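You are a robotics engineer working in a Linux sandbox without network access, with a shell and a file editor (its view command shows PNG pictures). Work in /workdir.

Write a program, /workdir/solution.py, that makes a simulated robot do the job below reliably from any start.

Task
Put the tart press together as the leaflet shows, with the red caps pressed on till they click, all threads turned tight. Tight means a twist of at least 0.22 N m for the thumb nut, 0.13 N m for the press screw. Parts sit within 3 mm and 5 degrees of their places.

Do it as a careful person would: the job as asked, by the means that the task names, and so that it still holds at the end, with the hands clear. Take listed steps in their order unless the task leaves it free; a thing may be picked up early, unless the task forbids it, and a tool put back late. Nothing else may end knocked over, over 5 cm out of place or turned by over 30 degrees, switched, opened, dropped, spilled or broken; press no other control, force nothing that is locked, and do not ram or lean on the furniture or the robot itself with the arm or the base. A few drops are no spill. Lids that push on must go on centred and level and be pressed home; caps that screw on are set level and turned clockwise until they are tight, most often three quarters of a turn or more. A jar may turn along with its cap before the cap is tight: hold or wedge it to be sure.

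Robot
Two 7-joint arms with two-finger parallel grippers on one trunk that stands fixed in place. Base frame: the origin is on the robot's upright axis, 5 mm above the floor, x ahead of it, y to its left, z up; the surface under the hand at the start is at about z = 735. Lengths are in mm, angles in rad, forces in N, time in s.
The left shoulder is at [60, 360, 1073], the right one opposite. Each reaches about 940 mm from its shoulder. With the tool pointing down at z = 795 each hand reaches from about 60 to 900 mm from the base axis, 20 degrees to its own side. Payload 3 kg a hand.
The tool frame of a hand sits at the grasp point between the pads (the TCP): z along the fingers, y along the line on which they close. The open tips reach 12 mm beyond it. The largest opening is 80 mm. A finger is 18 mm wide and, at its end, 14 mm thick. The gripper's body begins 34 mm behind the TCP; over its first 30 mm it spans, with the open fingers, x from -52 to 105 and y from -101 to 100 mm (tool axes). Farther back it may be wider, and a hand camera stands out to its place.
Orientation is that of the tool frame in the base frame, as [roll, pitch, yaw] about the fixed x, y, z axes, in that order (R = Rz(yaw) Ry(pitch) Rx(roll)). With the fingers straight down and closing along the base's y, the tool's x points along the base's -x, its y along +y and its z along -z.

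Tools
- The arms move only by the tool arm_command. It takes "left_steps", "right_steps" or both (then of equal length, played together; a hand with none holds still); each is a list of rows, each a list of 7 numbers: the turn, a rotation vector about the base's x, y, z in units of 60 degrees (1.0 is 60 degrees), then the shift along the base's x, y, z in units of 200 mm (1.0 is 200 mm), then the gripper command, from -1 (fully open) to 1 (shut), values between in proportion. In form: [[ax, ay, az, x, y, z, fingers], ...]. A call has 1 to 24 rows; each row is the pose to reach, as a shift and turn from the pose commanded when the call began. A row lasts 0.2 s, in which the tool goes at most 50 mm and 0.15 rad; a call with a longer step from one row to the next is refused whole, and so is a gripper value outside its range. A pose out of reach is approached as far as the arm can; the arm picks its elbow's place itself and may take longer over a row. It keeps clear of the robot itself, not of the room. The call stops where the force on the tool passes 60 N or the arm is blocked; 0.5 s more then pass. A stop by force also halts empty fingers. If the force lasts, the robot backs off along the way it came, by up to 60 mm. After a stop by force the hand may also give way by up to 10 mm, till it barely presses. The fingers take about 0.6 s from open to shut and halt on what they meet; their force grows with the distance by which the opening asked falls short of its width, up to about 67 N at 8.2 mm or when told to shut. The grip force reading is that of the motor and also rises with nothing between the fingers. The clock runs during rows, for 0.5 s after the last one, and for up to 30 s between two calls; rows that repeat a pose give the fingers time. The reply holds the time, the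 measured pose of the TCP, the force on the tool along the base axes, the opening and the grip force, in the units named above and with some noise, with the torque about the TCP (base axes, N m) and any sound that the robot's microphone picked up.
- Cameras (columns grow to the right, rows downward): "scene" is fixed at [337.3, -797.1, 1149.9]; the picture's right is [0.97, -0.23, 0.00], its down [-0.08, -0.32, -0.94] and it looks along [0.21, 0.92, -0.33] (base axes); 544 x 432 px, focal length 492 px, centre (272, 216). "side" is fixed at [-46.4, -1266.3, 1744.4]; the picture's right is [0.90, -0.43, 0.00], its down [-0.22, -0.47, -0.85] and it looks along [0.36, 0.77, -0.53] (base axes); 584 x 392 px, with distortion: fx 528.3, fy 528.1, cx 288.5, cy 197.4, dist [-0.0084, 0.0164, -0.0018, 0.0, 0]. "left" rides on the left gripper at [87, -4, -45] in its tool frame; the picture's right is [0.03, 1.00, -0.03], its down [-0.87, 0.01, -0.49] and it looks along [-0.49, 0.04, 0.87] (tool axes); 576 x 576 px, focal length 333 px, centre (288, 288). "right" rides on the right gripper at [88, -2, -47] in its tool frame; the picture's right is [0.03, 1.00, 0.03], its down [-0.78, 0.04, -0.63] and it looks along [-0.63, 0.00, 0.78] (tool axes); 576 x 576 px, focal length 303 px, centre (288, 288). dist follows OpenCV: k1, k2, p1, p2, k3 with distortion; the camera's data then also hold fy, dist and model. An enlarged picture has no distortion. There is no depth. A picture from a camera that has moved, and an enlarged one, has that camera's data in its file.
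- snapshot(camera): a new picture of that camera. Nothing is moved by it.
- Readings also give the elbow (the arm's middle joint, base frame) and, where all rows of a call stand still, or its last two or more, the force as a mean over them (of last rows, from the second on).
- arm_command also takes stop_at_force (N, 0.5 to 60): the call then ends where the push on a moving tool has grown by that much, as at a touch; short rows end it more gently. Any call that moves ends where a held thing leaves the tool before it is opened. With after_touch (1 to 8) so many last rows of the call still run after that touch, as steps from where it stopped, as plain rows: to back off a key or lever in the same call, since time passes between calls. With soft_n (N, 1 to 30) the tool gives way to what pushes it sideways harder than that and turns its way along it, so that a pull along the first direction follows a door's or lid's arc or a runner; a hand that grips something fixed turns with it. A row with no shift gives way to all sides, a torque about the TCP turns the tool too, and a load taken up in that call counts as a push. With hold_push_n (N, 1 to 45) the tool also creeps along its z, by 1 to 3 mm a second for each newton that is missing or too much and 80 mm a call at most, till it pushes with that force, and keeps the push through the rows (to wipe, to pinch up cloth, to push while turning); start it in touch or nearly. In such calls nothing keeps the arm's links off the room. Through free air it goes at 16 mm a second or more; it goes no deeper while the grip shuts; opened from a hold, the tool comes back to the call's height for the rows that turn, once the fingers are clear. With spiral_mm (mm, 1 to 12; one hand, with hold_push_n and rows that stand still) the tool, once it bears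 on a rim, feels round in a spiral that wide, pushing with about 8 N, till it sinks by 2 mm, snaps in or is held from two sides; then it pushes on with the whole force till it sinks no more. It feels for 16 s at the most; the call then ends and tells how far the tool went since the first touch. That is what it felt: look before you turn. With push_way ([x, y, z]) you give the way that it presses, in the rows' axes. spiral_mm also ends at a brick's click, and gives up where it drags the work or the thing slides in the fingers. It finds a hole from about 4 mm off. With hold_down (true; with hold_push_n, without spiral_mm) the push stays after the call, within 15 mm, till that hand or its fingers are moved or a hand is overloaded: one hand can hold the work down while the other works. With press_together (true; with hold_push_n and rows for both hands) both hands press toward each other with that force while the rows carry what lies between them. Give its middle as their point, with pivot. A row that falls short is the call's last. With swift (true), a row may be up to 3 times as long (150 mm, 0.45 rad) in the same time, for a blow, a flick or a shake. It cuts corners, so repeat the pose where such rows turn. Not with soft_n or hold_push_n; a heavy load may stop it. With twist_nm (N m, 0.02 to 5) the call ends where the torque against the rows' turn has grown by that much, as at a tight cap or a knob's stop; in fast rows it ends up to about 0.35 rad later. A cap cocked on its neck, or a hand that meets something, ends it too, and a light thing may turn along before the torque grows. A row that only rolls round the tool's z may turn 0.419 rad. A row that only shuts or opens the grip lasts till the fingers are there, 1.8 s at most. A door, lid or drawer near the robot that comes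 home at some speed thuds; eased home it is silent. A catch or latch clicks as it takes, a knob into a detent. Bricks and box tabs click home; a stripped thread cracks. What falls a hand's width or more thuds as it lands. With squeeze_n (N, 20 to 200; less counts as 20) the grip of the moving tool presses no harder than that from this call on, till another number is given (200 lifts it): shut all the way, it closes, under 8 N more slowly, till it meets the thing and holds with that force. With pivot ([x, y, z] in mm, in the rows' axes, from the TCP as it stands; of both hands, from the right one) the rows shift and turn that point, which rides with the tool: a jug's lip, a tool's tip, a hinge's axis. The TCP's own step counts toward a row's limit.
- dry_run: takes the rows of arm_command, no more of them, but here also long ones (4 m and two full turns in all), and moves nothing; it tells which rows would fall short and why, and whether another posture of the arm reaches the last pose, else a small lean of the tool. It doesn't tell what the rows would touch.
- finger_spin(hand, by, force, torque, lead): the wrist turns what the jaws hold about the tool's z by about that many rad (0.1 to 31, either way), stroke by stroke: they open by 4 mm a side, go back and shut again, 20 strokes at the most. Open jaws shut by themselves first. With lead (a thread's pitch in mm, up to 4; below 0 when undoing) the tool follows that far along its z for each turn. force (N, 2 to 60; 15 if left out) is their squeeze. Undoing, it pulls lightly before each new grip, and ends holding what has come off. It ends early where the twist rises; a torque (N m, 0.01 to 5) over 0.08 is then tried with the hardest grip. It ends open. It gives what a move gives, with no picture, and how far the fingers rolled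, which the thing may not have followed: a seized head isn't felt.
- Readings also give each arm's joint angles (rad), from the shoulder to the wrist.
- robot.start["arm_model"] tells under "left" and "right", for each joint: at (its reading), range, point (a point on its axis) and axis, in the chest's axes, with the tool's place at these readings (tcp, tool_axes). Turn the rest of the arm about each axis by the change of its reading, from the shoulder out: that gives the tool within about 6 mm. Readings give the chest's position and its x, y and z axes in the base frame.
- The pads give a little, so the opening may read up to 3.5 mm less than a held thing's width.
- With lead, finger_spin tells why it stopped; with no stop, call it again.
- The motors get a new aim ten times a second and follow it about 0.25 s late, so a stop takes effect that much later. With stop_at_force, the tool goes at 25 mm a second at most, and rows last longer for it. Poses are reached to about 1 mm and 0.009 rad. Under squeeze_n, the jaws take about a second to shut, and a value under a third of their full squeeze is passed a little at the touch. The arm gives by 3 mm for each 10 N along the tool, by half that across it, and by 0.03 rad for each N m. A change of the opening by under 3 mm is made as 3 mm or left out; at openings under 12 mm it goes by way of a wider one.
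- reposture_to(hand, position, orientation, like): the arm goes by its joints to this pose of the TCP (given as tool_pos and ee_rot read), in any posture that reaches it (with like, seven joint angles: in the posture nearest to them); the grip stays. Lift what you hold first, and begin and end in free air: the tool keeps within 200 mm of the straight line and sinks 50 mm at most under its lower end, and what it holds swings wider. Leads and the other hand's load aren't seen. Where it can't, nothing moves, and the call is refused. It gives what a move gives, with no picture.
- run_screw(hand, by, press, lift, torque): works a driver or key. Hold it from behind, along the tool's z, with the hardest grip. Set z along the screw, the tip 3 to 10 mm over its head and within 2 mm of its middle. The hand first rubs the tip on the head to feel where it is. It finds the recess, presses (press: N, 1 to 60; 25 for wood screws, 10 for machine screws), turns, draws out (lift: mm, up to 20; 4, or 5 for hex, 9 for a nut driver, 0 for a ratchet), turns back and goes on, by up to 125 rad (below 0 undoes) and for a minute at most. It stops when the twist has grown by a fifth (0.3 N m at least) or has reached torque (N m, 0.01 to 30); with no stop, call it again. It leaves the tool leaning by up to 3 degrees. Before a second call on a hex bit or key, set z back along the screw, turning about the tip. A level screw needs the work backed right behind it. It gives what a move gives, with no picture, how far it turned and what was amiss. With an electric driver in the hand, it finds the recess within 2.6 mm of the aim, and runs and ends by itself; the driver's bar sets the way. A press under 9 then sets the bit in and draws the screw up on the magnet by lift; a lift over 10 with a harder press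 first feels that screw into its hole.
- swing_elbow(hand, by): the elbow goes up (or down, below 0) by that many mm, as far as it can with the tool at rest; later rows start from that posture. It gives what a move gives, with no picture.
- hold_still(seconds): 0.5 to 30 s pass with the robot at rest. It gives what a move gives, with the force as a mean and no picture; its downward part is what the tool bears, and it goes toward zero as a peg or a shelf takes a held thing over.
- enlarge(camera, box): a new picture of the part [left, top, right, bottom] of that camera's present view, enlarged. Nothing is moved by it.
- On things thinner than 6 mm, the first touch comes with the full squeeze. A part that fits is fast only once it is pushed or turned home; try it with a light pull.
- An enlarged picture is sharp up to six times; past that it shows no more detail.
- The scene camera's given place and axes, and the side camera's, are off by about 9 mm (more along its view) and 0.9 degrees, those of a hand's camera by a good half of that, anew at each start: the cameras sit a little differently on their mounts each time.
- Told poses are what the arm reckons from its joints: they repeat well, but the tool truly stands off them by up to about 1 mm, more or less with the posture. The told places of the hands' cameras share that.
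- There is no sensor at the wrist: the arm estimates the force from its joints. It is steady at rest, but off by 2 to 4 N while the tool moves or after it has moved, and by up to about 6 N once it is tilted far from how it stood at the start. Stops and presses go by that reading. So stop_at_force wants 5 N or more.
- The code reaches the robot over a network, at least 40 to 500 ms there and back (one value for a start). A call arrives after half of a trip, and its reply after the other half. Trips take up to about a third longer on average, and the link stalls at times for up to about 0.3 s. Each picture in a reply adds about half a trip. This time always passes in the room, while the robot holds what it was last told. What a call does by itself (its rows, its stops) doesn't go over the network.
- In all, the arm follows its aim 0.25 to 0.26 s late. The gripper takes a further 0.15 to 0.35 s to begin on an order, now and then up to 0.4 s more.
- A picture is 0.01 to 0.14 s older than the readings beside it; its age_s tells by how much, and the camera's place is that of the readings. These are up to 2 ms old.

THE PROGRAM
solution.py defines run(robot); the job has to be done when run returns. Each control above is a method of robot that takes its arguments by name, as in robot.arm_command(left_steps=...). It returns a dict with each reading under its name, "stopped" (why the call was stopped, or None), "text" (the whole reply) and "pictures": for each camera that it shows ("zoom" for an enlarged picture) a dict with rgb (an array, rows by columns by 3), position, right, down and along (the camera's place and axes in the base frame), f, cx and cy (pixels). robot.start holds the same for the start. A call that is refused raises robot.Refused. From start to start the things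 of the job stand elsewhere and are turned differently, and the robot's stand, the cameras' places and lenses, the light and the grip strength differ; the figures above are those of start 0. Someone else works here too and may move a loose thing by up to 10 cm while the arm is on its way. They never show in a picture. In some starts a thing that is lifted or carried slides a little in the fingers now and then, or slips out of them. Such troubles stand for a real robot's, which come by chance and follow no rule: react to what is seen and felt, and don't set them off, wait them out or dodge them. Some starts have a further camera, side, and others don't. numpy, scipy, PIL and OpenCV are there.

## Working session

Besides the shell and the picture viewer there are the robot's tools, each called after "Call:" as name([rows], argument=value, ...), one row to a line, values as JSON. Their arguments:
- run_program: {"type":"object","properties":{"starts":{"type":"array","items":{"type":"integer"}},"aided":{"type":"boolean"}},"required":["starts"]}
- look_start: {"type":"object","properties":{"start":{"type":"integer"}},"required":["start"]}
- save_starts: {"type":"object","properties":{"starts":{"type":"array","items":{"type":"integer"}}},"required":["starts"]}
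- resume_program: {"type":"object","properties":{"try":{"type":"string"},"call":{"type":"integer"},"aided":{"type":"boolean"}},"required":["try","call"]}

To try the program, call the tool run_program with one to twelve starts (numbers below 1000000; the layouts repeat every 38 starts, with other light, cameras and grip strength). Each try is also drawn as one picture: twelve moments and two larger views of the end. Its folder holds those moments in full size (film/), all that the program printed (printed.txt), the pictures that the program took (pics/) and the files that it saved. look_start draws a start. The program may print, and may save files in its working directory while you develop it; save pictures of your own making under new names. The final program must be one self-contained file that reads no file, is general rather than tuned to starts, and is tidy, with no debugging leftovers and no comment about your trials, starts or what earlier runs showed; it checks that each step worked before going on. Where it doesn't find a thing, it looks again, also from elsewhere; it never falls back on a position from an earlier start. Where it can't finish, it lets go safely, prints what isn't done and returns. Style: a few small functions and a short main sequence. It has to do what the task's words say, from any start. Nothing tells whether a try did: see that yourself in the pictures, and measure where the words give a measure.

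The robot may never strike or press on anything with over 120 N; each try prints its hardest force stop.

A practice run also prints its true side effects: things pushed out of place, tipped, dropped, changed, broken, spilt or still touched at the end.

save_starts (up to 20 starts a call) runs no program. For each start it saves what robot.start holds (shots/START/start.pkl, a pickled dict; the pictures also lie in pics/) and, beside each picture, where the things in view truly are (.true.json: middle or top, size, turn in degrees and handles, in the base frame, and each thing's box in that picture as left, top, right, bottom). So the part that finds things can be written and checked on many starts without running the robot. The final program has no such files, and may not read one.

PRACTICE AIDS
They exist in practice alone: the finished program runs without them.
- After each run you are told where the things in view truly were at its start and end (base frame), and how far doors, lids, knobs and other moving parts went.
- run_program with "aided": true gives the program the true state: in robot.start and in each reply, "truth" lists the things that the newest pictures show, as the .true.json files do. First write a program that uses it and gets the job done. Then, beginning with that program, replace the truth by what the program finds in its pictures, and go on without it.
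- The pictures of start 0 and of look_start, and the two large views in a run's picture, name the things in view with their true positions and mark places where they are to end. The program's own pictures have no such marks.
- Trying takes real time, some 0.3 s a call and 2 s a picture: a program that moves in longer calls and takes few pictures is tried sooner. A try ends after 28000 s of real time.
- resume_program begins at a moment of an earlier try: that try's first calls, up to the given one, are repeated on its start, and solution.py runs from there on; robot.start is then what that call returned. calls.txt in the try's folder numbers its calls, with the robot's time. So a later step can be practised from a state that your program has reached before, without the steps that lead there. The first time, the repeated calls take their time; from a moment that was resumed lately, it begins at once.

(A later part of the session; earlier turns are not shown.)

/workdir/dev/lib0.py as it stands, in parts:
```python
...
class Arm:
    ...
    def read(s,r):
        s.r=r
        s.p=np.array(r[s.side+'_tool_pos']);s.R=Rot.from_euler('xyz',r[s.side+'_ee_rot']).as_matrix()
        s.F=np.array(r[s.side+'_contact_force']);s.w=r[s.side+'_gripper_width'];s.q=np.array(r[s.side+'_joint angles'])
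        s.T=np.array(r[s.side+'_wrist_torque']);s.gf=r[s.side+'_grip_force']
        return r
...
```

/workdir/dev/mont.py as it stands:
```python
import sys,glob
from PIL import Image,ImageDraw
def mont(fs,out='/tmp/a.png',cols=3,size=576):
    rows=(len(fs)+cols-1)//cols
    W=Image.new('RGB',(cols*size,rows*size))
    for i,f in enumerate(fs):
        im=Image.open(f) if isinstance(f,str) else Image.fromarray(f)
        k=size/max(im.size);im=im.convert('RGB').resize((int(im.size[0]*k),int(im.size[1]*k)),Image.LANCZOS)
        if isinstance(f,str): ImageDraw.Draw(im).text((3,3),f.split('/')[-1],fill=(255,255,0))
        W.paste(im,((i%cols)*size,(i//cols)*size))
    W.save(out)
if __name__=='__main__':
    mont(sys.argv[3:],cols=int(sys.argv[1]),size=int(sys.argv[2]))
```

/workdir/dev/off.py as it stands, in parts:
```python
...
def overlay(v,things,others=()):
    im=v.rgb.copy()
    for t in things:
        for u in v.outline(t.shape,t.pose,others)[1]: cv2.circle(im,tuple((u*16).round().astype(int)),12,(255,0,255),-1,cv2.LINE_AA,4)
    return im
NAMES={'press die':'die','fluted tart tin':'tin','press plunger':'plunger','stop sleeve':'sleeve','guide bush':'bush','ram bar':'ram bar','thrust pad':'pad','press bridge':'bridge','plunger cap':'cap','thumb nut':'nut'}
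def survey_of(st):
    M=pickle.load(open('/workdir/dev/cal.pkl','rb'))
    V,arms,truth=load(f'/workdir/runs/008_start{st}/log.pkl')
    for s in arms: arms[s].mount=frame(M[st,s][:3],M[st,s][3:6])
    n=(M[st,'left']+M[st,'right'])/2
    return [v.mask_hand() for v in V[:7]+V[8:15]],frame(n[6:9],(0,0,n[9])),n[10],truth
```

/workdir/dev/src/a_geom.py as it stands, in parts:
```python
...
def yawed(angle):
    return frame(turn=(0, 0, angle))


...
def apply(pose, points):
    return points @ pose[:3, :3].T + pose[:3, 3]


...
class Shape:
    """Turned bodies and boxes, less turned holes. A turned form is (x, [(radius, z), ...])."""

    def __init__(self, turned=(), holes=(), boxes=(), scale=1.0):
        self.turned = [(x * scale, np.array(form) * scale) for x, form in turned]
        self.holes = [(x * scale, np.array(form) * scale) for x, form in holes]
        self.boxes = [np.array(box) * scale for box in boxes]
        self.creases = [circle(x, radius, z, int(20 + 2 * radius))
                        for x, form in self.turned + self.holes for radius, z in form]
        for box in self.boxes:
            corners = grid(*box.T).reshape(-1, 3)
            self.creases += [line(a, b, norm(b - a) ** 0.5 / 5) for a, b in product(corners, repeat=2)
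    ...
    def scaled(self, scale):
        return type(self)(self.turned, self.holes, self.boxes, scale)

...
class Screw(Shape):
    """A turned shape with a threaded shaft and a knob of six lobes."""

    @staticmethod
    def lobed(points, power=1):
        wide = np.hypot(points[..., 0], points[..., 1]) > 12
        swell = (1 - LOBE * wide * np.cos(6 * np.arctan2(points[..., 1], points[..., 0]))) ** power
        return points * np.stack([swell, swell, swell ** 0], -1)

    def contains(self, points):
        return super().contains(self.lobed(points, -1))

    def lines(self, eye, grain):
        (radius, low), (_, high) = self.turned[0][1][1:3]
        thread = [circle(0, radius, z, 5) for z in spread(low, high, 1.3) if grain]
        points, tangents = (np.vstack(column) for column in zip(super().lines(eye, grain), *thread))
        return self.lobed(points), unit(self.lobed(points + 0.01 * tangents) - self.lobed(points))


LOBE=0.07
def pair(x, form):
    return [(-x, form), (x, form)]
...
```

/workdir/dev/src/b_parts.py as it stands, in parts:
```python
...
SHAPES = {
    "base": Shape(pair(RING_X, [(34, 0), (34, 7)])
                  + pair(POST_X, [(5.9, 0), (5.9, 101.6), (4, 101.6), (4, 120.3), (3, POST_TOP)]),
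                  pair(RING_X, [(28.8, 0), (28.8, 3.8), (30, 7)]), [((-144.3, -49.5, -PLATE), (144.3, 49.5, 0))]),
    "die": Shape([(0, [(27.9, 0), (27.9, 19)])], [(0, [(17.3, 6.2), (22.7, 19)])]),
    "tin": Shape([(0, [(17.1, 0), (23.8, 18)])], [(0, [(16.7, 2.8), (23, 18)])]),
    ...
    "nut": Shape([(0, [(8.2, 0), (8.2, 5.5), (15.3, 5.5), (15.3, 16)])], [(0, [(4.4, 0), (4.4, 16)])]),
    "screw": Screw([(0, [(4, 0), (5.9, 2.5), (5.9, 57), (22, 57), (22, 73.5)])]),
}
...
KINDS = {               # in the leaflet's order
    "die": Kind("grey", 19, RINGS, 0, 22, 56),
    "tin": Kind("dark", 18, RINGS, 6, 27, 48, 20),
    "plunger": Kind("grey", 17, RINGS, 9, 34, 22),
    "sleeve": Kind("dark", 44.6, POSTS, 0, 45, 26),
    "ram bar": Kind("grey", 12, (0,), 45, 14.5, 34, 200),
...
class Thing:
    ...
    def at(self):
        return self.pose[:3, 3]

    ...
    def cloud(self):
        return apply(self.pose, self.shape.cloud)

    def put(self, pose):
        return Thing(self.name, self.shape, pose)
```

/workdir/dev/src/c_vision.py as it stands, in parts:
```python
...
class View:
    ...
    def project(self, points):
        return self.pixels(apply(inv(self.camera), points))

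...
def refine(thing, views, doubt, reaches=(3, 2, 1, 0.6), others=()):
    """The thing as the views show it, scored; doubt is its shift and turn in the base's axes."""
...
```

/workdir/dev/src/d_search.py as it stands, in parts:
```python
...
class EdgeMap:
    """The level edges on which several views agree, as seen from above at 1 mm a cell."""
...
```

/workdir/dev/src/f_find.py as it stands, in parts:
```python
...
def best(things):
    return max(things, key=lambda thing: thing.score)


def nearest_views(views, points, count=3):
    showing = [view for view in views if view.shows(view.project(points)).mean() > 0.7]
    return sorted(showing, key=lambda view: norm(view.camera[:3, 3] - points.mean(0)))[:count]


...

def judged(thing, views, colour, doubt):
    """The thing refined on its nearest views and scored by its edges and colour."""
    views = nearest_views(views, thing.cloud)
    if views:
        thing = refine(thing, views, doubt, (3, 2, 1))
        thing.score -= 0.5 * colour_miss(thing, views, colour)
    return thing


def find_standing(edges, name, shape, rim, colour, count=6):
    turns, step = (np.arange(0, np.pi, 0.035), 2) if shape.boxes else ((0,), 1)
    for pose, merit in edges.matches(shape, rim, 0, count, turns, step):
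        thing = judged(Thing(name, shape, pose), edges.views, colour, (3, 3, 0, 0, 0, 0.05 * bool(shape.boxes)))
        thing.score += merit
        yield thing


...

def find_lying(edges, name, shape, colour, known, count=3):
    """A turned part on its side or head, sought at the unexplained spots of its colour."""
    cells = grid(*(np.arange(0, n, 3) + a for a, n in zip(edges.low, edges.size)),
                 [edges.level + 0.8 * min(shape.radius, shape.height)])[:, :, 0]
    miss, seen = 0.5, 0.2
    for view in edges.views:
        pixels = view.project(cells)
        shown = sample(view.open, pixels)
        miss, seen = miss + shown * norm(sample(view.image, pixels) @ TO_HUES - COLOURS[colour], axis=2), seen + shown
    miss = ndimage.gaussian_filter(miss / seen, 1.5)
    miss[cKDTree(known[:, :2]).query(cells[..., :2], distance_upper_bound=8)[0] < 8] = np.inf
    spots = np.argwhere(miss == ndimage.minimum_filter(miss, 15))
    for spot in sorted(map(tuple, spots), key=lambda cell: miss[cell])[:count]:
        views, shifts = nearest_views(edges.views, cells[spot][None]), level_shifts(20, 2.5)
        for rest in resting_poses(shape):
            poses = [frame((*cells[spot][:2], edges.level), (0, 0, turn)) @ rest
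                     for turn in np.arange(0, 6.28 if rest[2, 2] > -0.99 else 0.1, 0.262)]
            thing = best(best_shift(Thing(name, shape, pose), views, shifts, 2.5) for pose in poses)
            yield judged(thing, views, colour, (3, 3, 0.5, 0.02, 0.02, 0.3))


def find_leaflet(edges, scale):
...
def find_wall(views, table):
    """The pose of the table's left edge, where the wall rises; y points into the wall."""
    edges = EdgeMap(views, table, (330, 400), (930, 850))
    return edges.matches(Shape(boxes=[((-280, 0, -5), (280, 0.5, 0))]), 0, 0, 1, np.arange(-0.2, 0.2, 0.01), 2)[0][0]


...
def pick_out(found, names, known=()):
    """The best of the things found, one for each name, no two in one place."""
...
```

View /tmp/a.png

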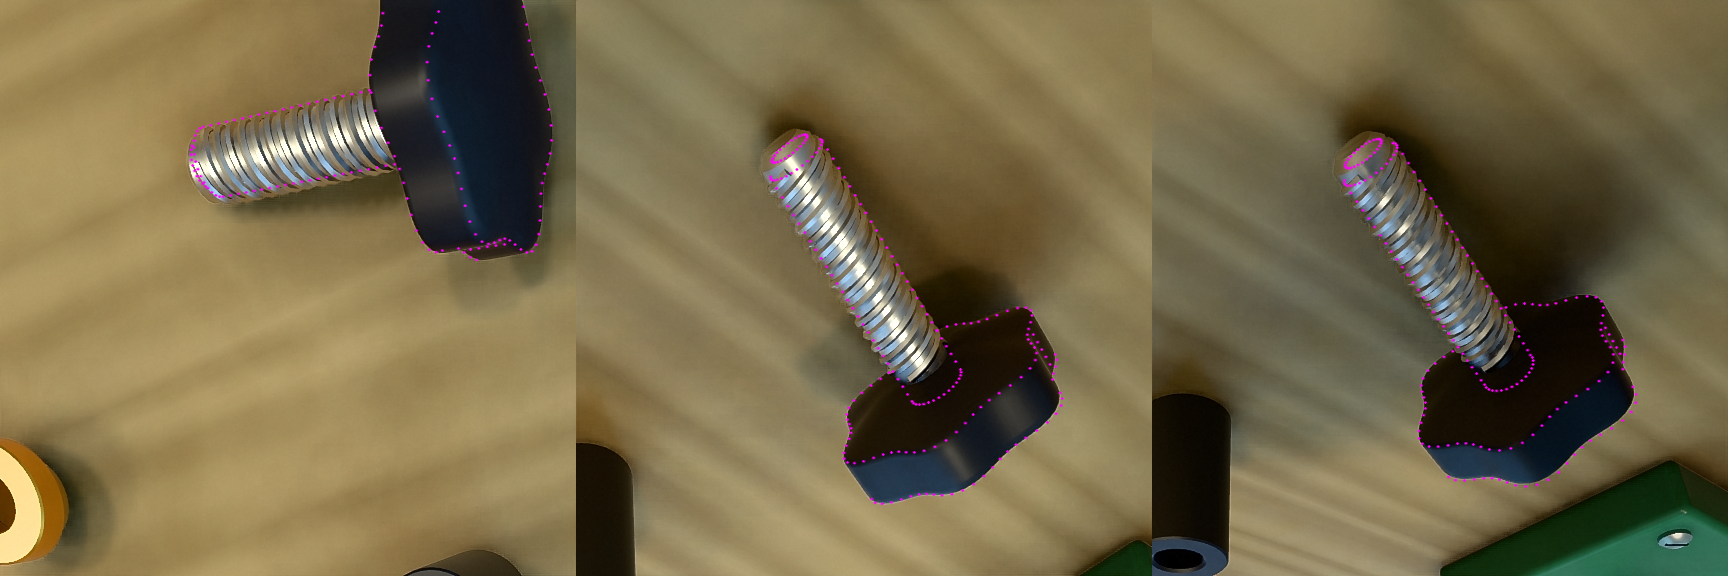

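```bash
cd /workdir && python3 - <<'E'
p='/workdir/dev/src/a_geom.py';s=open(p).read()
s=s.replace("LOBE=0.07\n","").replace("1 - LOBE * wide","1 + 0.085 * wide")
s=s.replace('''knob of six lobes."""
''','''knob of six lobes."""
    rolls = np.arange(4) * np.pi / 12
''').replace('''A turned form is (x, [(radius, z), ...])."""
''','''A turned form is (x, [(radius, z), ...])."""
    rolls = (0,)        # turns about its own axis that are worth telling apart
''')
open(p,'w').write(s)
p='/workdir/dev/src/b_parts.py';s=open(p).read()
s=s.replace("(5.9, 57), (22, 57), (22, 73.5)","(5.9, 60), (22.9, 60), (22.9, 72.2)")
open(p,'w').write(s)
p='/workdir/dev/src/f_find.py';s=open(p).read()
s=s.replace("        thing = refine(thing, views, doubt, (3, 2, 1))\n","        thing = best(refine(thing.put(thing.pose @ yawed(roll)), views, doubt, reaches) for roll in thing.shape.rolls)\n").replace("def judged(thing, views, colour, doubt):","def judged(thing, views, colour, doubt, reaches=(3, 2, 1)):").replace("(3, 3, 0.5, 0.02, 0.02, 0.3))","(3, 3, 0.1, 0.002, 0.002, 0.3), (5, 4, 3, 2, 1))")
s=s.replace("known, count=3):","taken, count=3):").replace("    miss[cKDTree(known[:, :2]).query(cells[..., :2], distance_upper_bound=8)[0] < 8] = np.inf","    miss[taken(cells)] = np.inf")
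open(p,'w').write(s)
E
cat > /tmp/t.py <<'E'
exec(open('/workdir/dev/off.py').read())
ims=[]
for st in (0,1,3,5,6,8,10,11):
    vs,base,s,truth=survey_of(st);table=base[2,3]-20*s
    t0=time.time()
    E=EdgeMap(vs,table,(270,-620),(990,680));B=Thing('base',SHAPES['base'].scaled(s),base)
    leaf=find_leaflet(E,s);wall=find_wall(vs,table);t1=time.time()
    found=[t for n,k in KINDS.items() if n!='screw' for t in find_standing(E,n,SHAPES[n].scaled(s),k.rim*s,k.colour,8)]
    names=[n for n,k in KINDS.items() for _ in k.seats]
    def off(P):
        l=apply(inv(leaf.pose),P)
        return (apply(inv(wall),P)[...,1]>-25)|((l[...,0]>-15)&(abs(l[...,1])<215*s))
    found=[t for t in found if not off(t.at)]
    parts=pick_out(found,names,[B]);t2=time.time()
    rest=pick_out(found,names*3,[B]+parts)
    bad=[x['name'] for x in truth if not any(NAMES[x['name']]==t.name and norm(t.at[:2]-x['centre'][:2])<3 for t in parts)]
    print(st,len(parts),bad,[(t.name,round(float(t.score),2)) for t in parts[-3:]],'|',[(t.name,round(float(t.score),2)) for t in rest[:3]],wall[:2,3])
    T=cKDTree(np.vstack([t.cloud for t in [B]+parts])[:,:2])
    sc=sorted(find_lying(E,'screw',SHAPES['screw'].scaled(s),'dark',lambda P:off(P)|(T.query(P[...,:2],distance_upper_bound=8)[0]<8)),key=lambda t:-t.score);t3=time.time()
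    print('  screw',[(t.at[:2].round(),t.pose[2,:3].round(2),round(float(t.score),2)) for t in sc[:3]])
    bl=[t for d in((64,64,40),(64,40,64)) for t in find_standing(E,'block',Shape(boxes=[((-d[0]/2,-d[1]/2,0),(d[0]/2,d[1]/2,d[2]))],scale=s),d[2]*s,'wood',20) if not off(t.cloud).any()]
    bl=pick_out(bl,['block']*3,[B,sc[0]]+parts)
    print('  block',[(t.at[:2].round(),round(t.shape.height),round(float(t.score),2)) for t in bl],np.diff([t0,t1,t2,t3,time.time()]))
    for t in (sc[0],bl[0]):
        v=nearest_views(vs,t.cloud)[0];u=v.project(t.cloud.mean(0)).astype(int).clip(70,506)
        ims.append(overlay(v,[t])[u[1]-70:u[1]+70,u[0]-70:u[0]+70])
mont(ims,cols=8,size=200)
E
python3 /tmp/t.py | sed 's/np.float..//g;s/array//g'
```

```text
  leaf [(1.12, 855), (0.66, 959), (0.6, 723), (0.59, 724), (0.59, 722), (0.59, 271), (0.58, 724), (0.58, 724)]
0 17 [] [('tin', 1.18), ('plunger', 1.09), ('plunger', 0.95)] | [] [658. 580.]
  screw [(([ 523., -258.]), ([-0.96,  0.  ,  0.28]), 0.25), (([623., 149.]), ([ 0.,  0., -1.]), -0.01), (([514.,  25.]), ([-0.93,  0.25,  0.28]), -0.09)]
  block [(([ 706., -284.]), 60, 0.38), (([293., 499.]), 60, 0.34), (([954., 531.]), 37, 0.26)] [4.08 6.81 3.16 4.04]
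  leaf [(1.04, 818), (1.03, 818), (0.78, 820), (0.62, 763), (0.6, 722), (0.59, 724), (0.58, 722), (0.58, 721)]
1 17 [] [('bush', 1.21), ('plunger', 0.92), ('plunger', 0.91)] | [] [652. 578.]
  screw [(([ 704., -398.]), ([-0.96,  0.  ,  0.28]), 0.42), (([1001.,  540.]), ([-0.83,  0.48,  0.28]), 0.24), (([ 648., -378.]), ([ 0.,  0., -1.]), 0.17)]
  block [(([ 671., -323.]), 40, 0.53), (([295., 486.]), 64, 0.32), (([ 949., -537.]), 64, 0.29)] [4.39 7.58 3.32 4.48]
  leaf [(0.94, 875), (0.94, 875), (0.92, 875), (0.9, 875), (0.86, 878), (0.86, 875), (0.83, 878), (0.81, 875)]
3 17 [] [('cap', 1.19), ('plunger', 1.05), ('plunger', 0.84)] | [('sleeve', 0.27)] [652. 602.]
  screw [(([712., -73.]), ([-0.68,  0.68,  0.28]), 0.33), (([1041.,  588.]), ([-0.83,  0.48,  0.28]), 0.24), (([1008.,  588.]), ([-0.,  0., -1.]), 0.16)]
  block [(([ 716., -231.]), 38, 0.54), (([ 298., -535.]), 38, 0.38), (([ 293., -476.]), 38, 0.36)] [4.29 7.25 3.7  4.14]
  leaf [(0.81, 882), (0.79, 882), (0.79, 882), (0.78, 882), (0.69, 286), (0.69, 284), (0.69, 284), (0.68, 309)]
5 17 [] [('ram bar', 1.16), ('plunger', 0.93), ('plunger', 0.76)] | [('sleeve', 0.49)] [650. 570.]
  screw [(([536., 392.]), ([-0.96, -0.  ,  0.28]), 0.15), (([1013.,  536.]), ([-0.68,  0.68,  0.28]), 0.13), (([508.,  28.]), ([-0.96,  0.  ,  0.28]), 0.12)]
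  block [(([ 758., -295.]), 37, 0.63), (([ 286., -611.]), 59, 0.39), (([ 290., -485.]), 37, 0.37)] [3.69 7.39 3.53 4.04]
  leaf [(0.91, 882), (0.9, 882), (0.88, 882), (0.8, 885), (0.75, 878), (0.69, 888), (0.67, 888), (0.66, 297)]
6 17 [] [('cap', 1.14), ('plunger', 1.07), ('plunger', 0.96)] | [('sleeve', -0.16)] [652. 542.]
  screw [(([ 834., -433.]), ([-0.96,  0.  ,  0.28]), 0.31), (([271., 388.]), ([-0.,  0., -1.]), 0.18), (([ 839., -383.]), ([ 0., -0., -1.]), 0.14)]
  block [(([294., 472.]), 60, 0.62), (([ 721., -349.]), 38, 0.5), (([301.,  87.]), 60, 0.48)] [3.91 7.56 3.23 4.25]
  leaf [(1.05, 806), (0.61, 731), (0.6, 733), (0.6, 731), (0.6, 731), (0.6, 730), (0.6, 730), (0.6, 730)]
8 16 ['guide bush', 'press bridge'] [('ram bar', 1.15), ('plunger', 0.97), ('plunger', 0.93)] | [('bush', 1.07), ('sleeve', 0.4)] [606. 504.]
  screw [(([ 680., -147.]), ([-0.96, -0.  ,  0.28]), 0.13), (([635., -95.]), ([-0., -0., -1.]), 0.13), (([ 633., -111.]), ([-0.,  0., -1.]), 0.12)]
  block [(([324., 480.]), 61, 0.64), (([ 634., -446.]), 38, 0.6), (([357., 464.]), 61, 0.29)] [3.68 7.04 3.36 3.7 ]
  leaf [(1.24, 857), (1.2, 856), (0.89, 844), (0.88, 844), (0.8, 843), (0.73, 276), (0.69, 274), (0.68, 279)]
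10 17 [] [('nut', 1.2), ('plunger', 0.98), ('plunger', 0.97)] | [('sleeve', 0.31), ('tin', 0.01)] [630. 596.]
  screw [(([ 471., -302.]), ([-0.68,  0.68,  0.28]), 0.25), (([ 529., -301.]), ([-0., -0., -1.]), 0.15), (([993., 584.]), ([-0.,  0., -1.]), 0.13)]
  block [(([ 623., -305.]), 40, 0.51), (([310., 521.]), 40, 0.43), (([358., 507.]), 64, 0.33)] [3.67 6.8  3.26 4.03]
  leaf [(1.28, 906), (1.23, 906), (1.23, 905), (1.21, 906), (1.18, 906), (0.92, 903), (0.9, 907), (0.75, 338)]
11 17 [] [('plunger', 1.06), ('plunger', 1.04), ('tin', 1.03)] | [('sleeve', 0.15)] [654. 670.]
  screw [(([ 819., -291.]), ([-0.96,  0.  ,  0.28]), 0.27), (([ 846., -231.]), ([ 0., -0., -1.]), 0.11), (([657., 244.]), ([-0.93,  0.25,  0.28]), 0.05)]
  block [(([ 694., -254.]), 38, 0.49), (([ 886., -588.]), 38, 0.25), (([938., 568.]), 60, 0.23)] [3.47 6.91 3.68 3.8 ]
```

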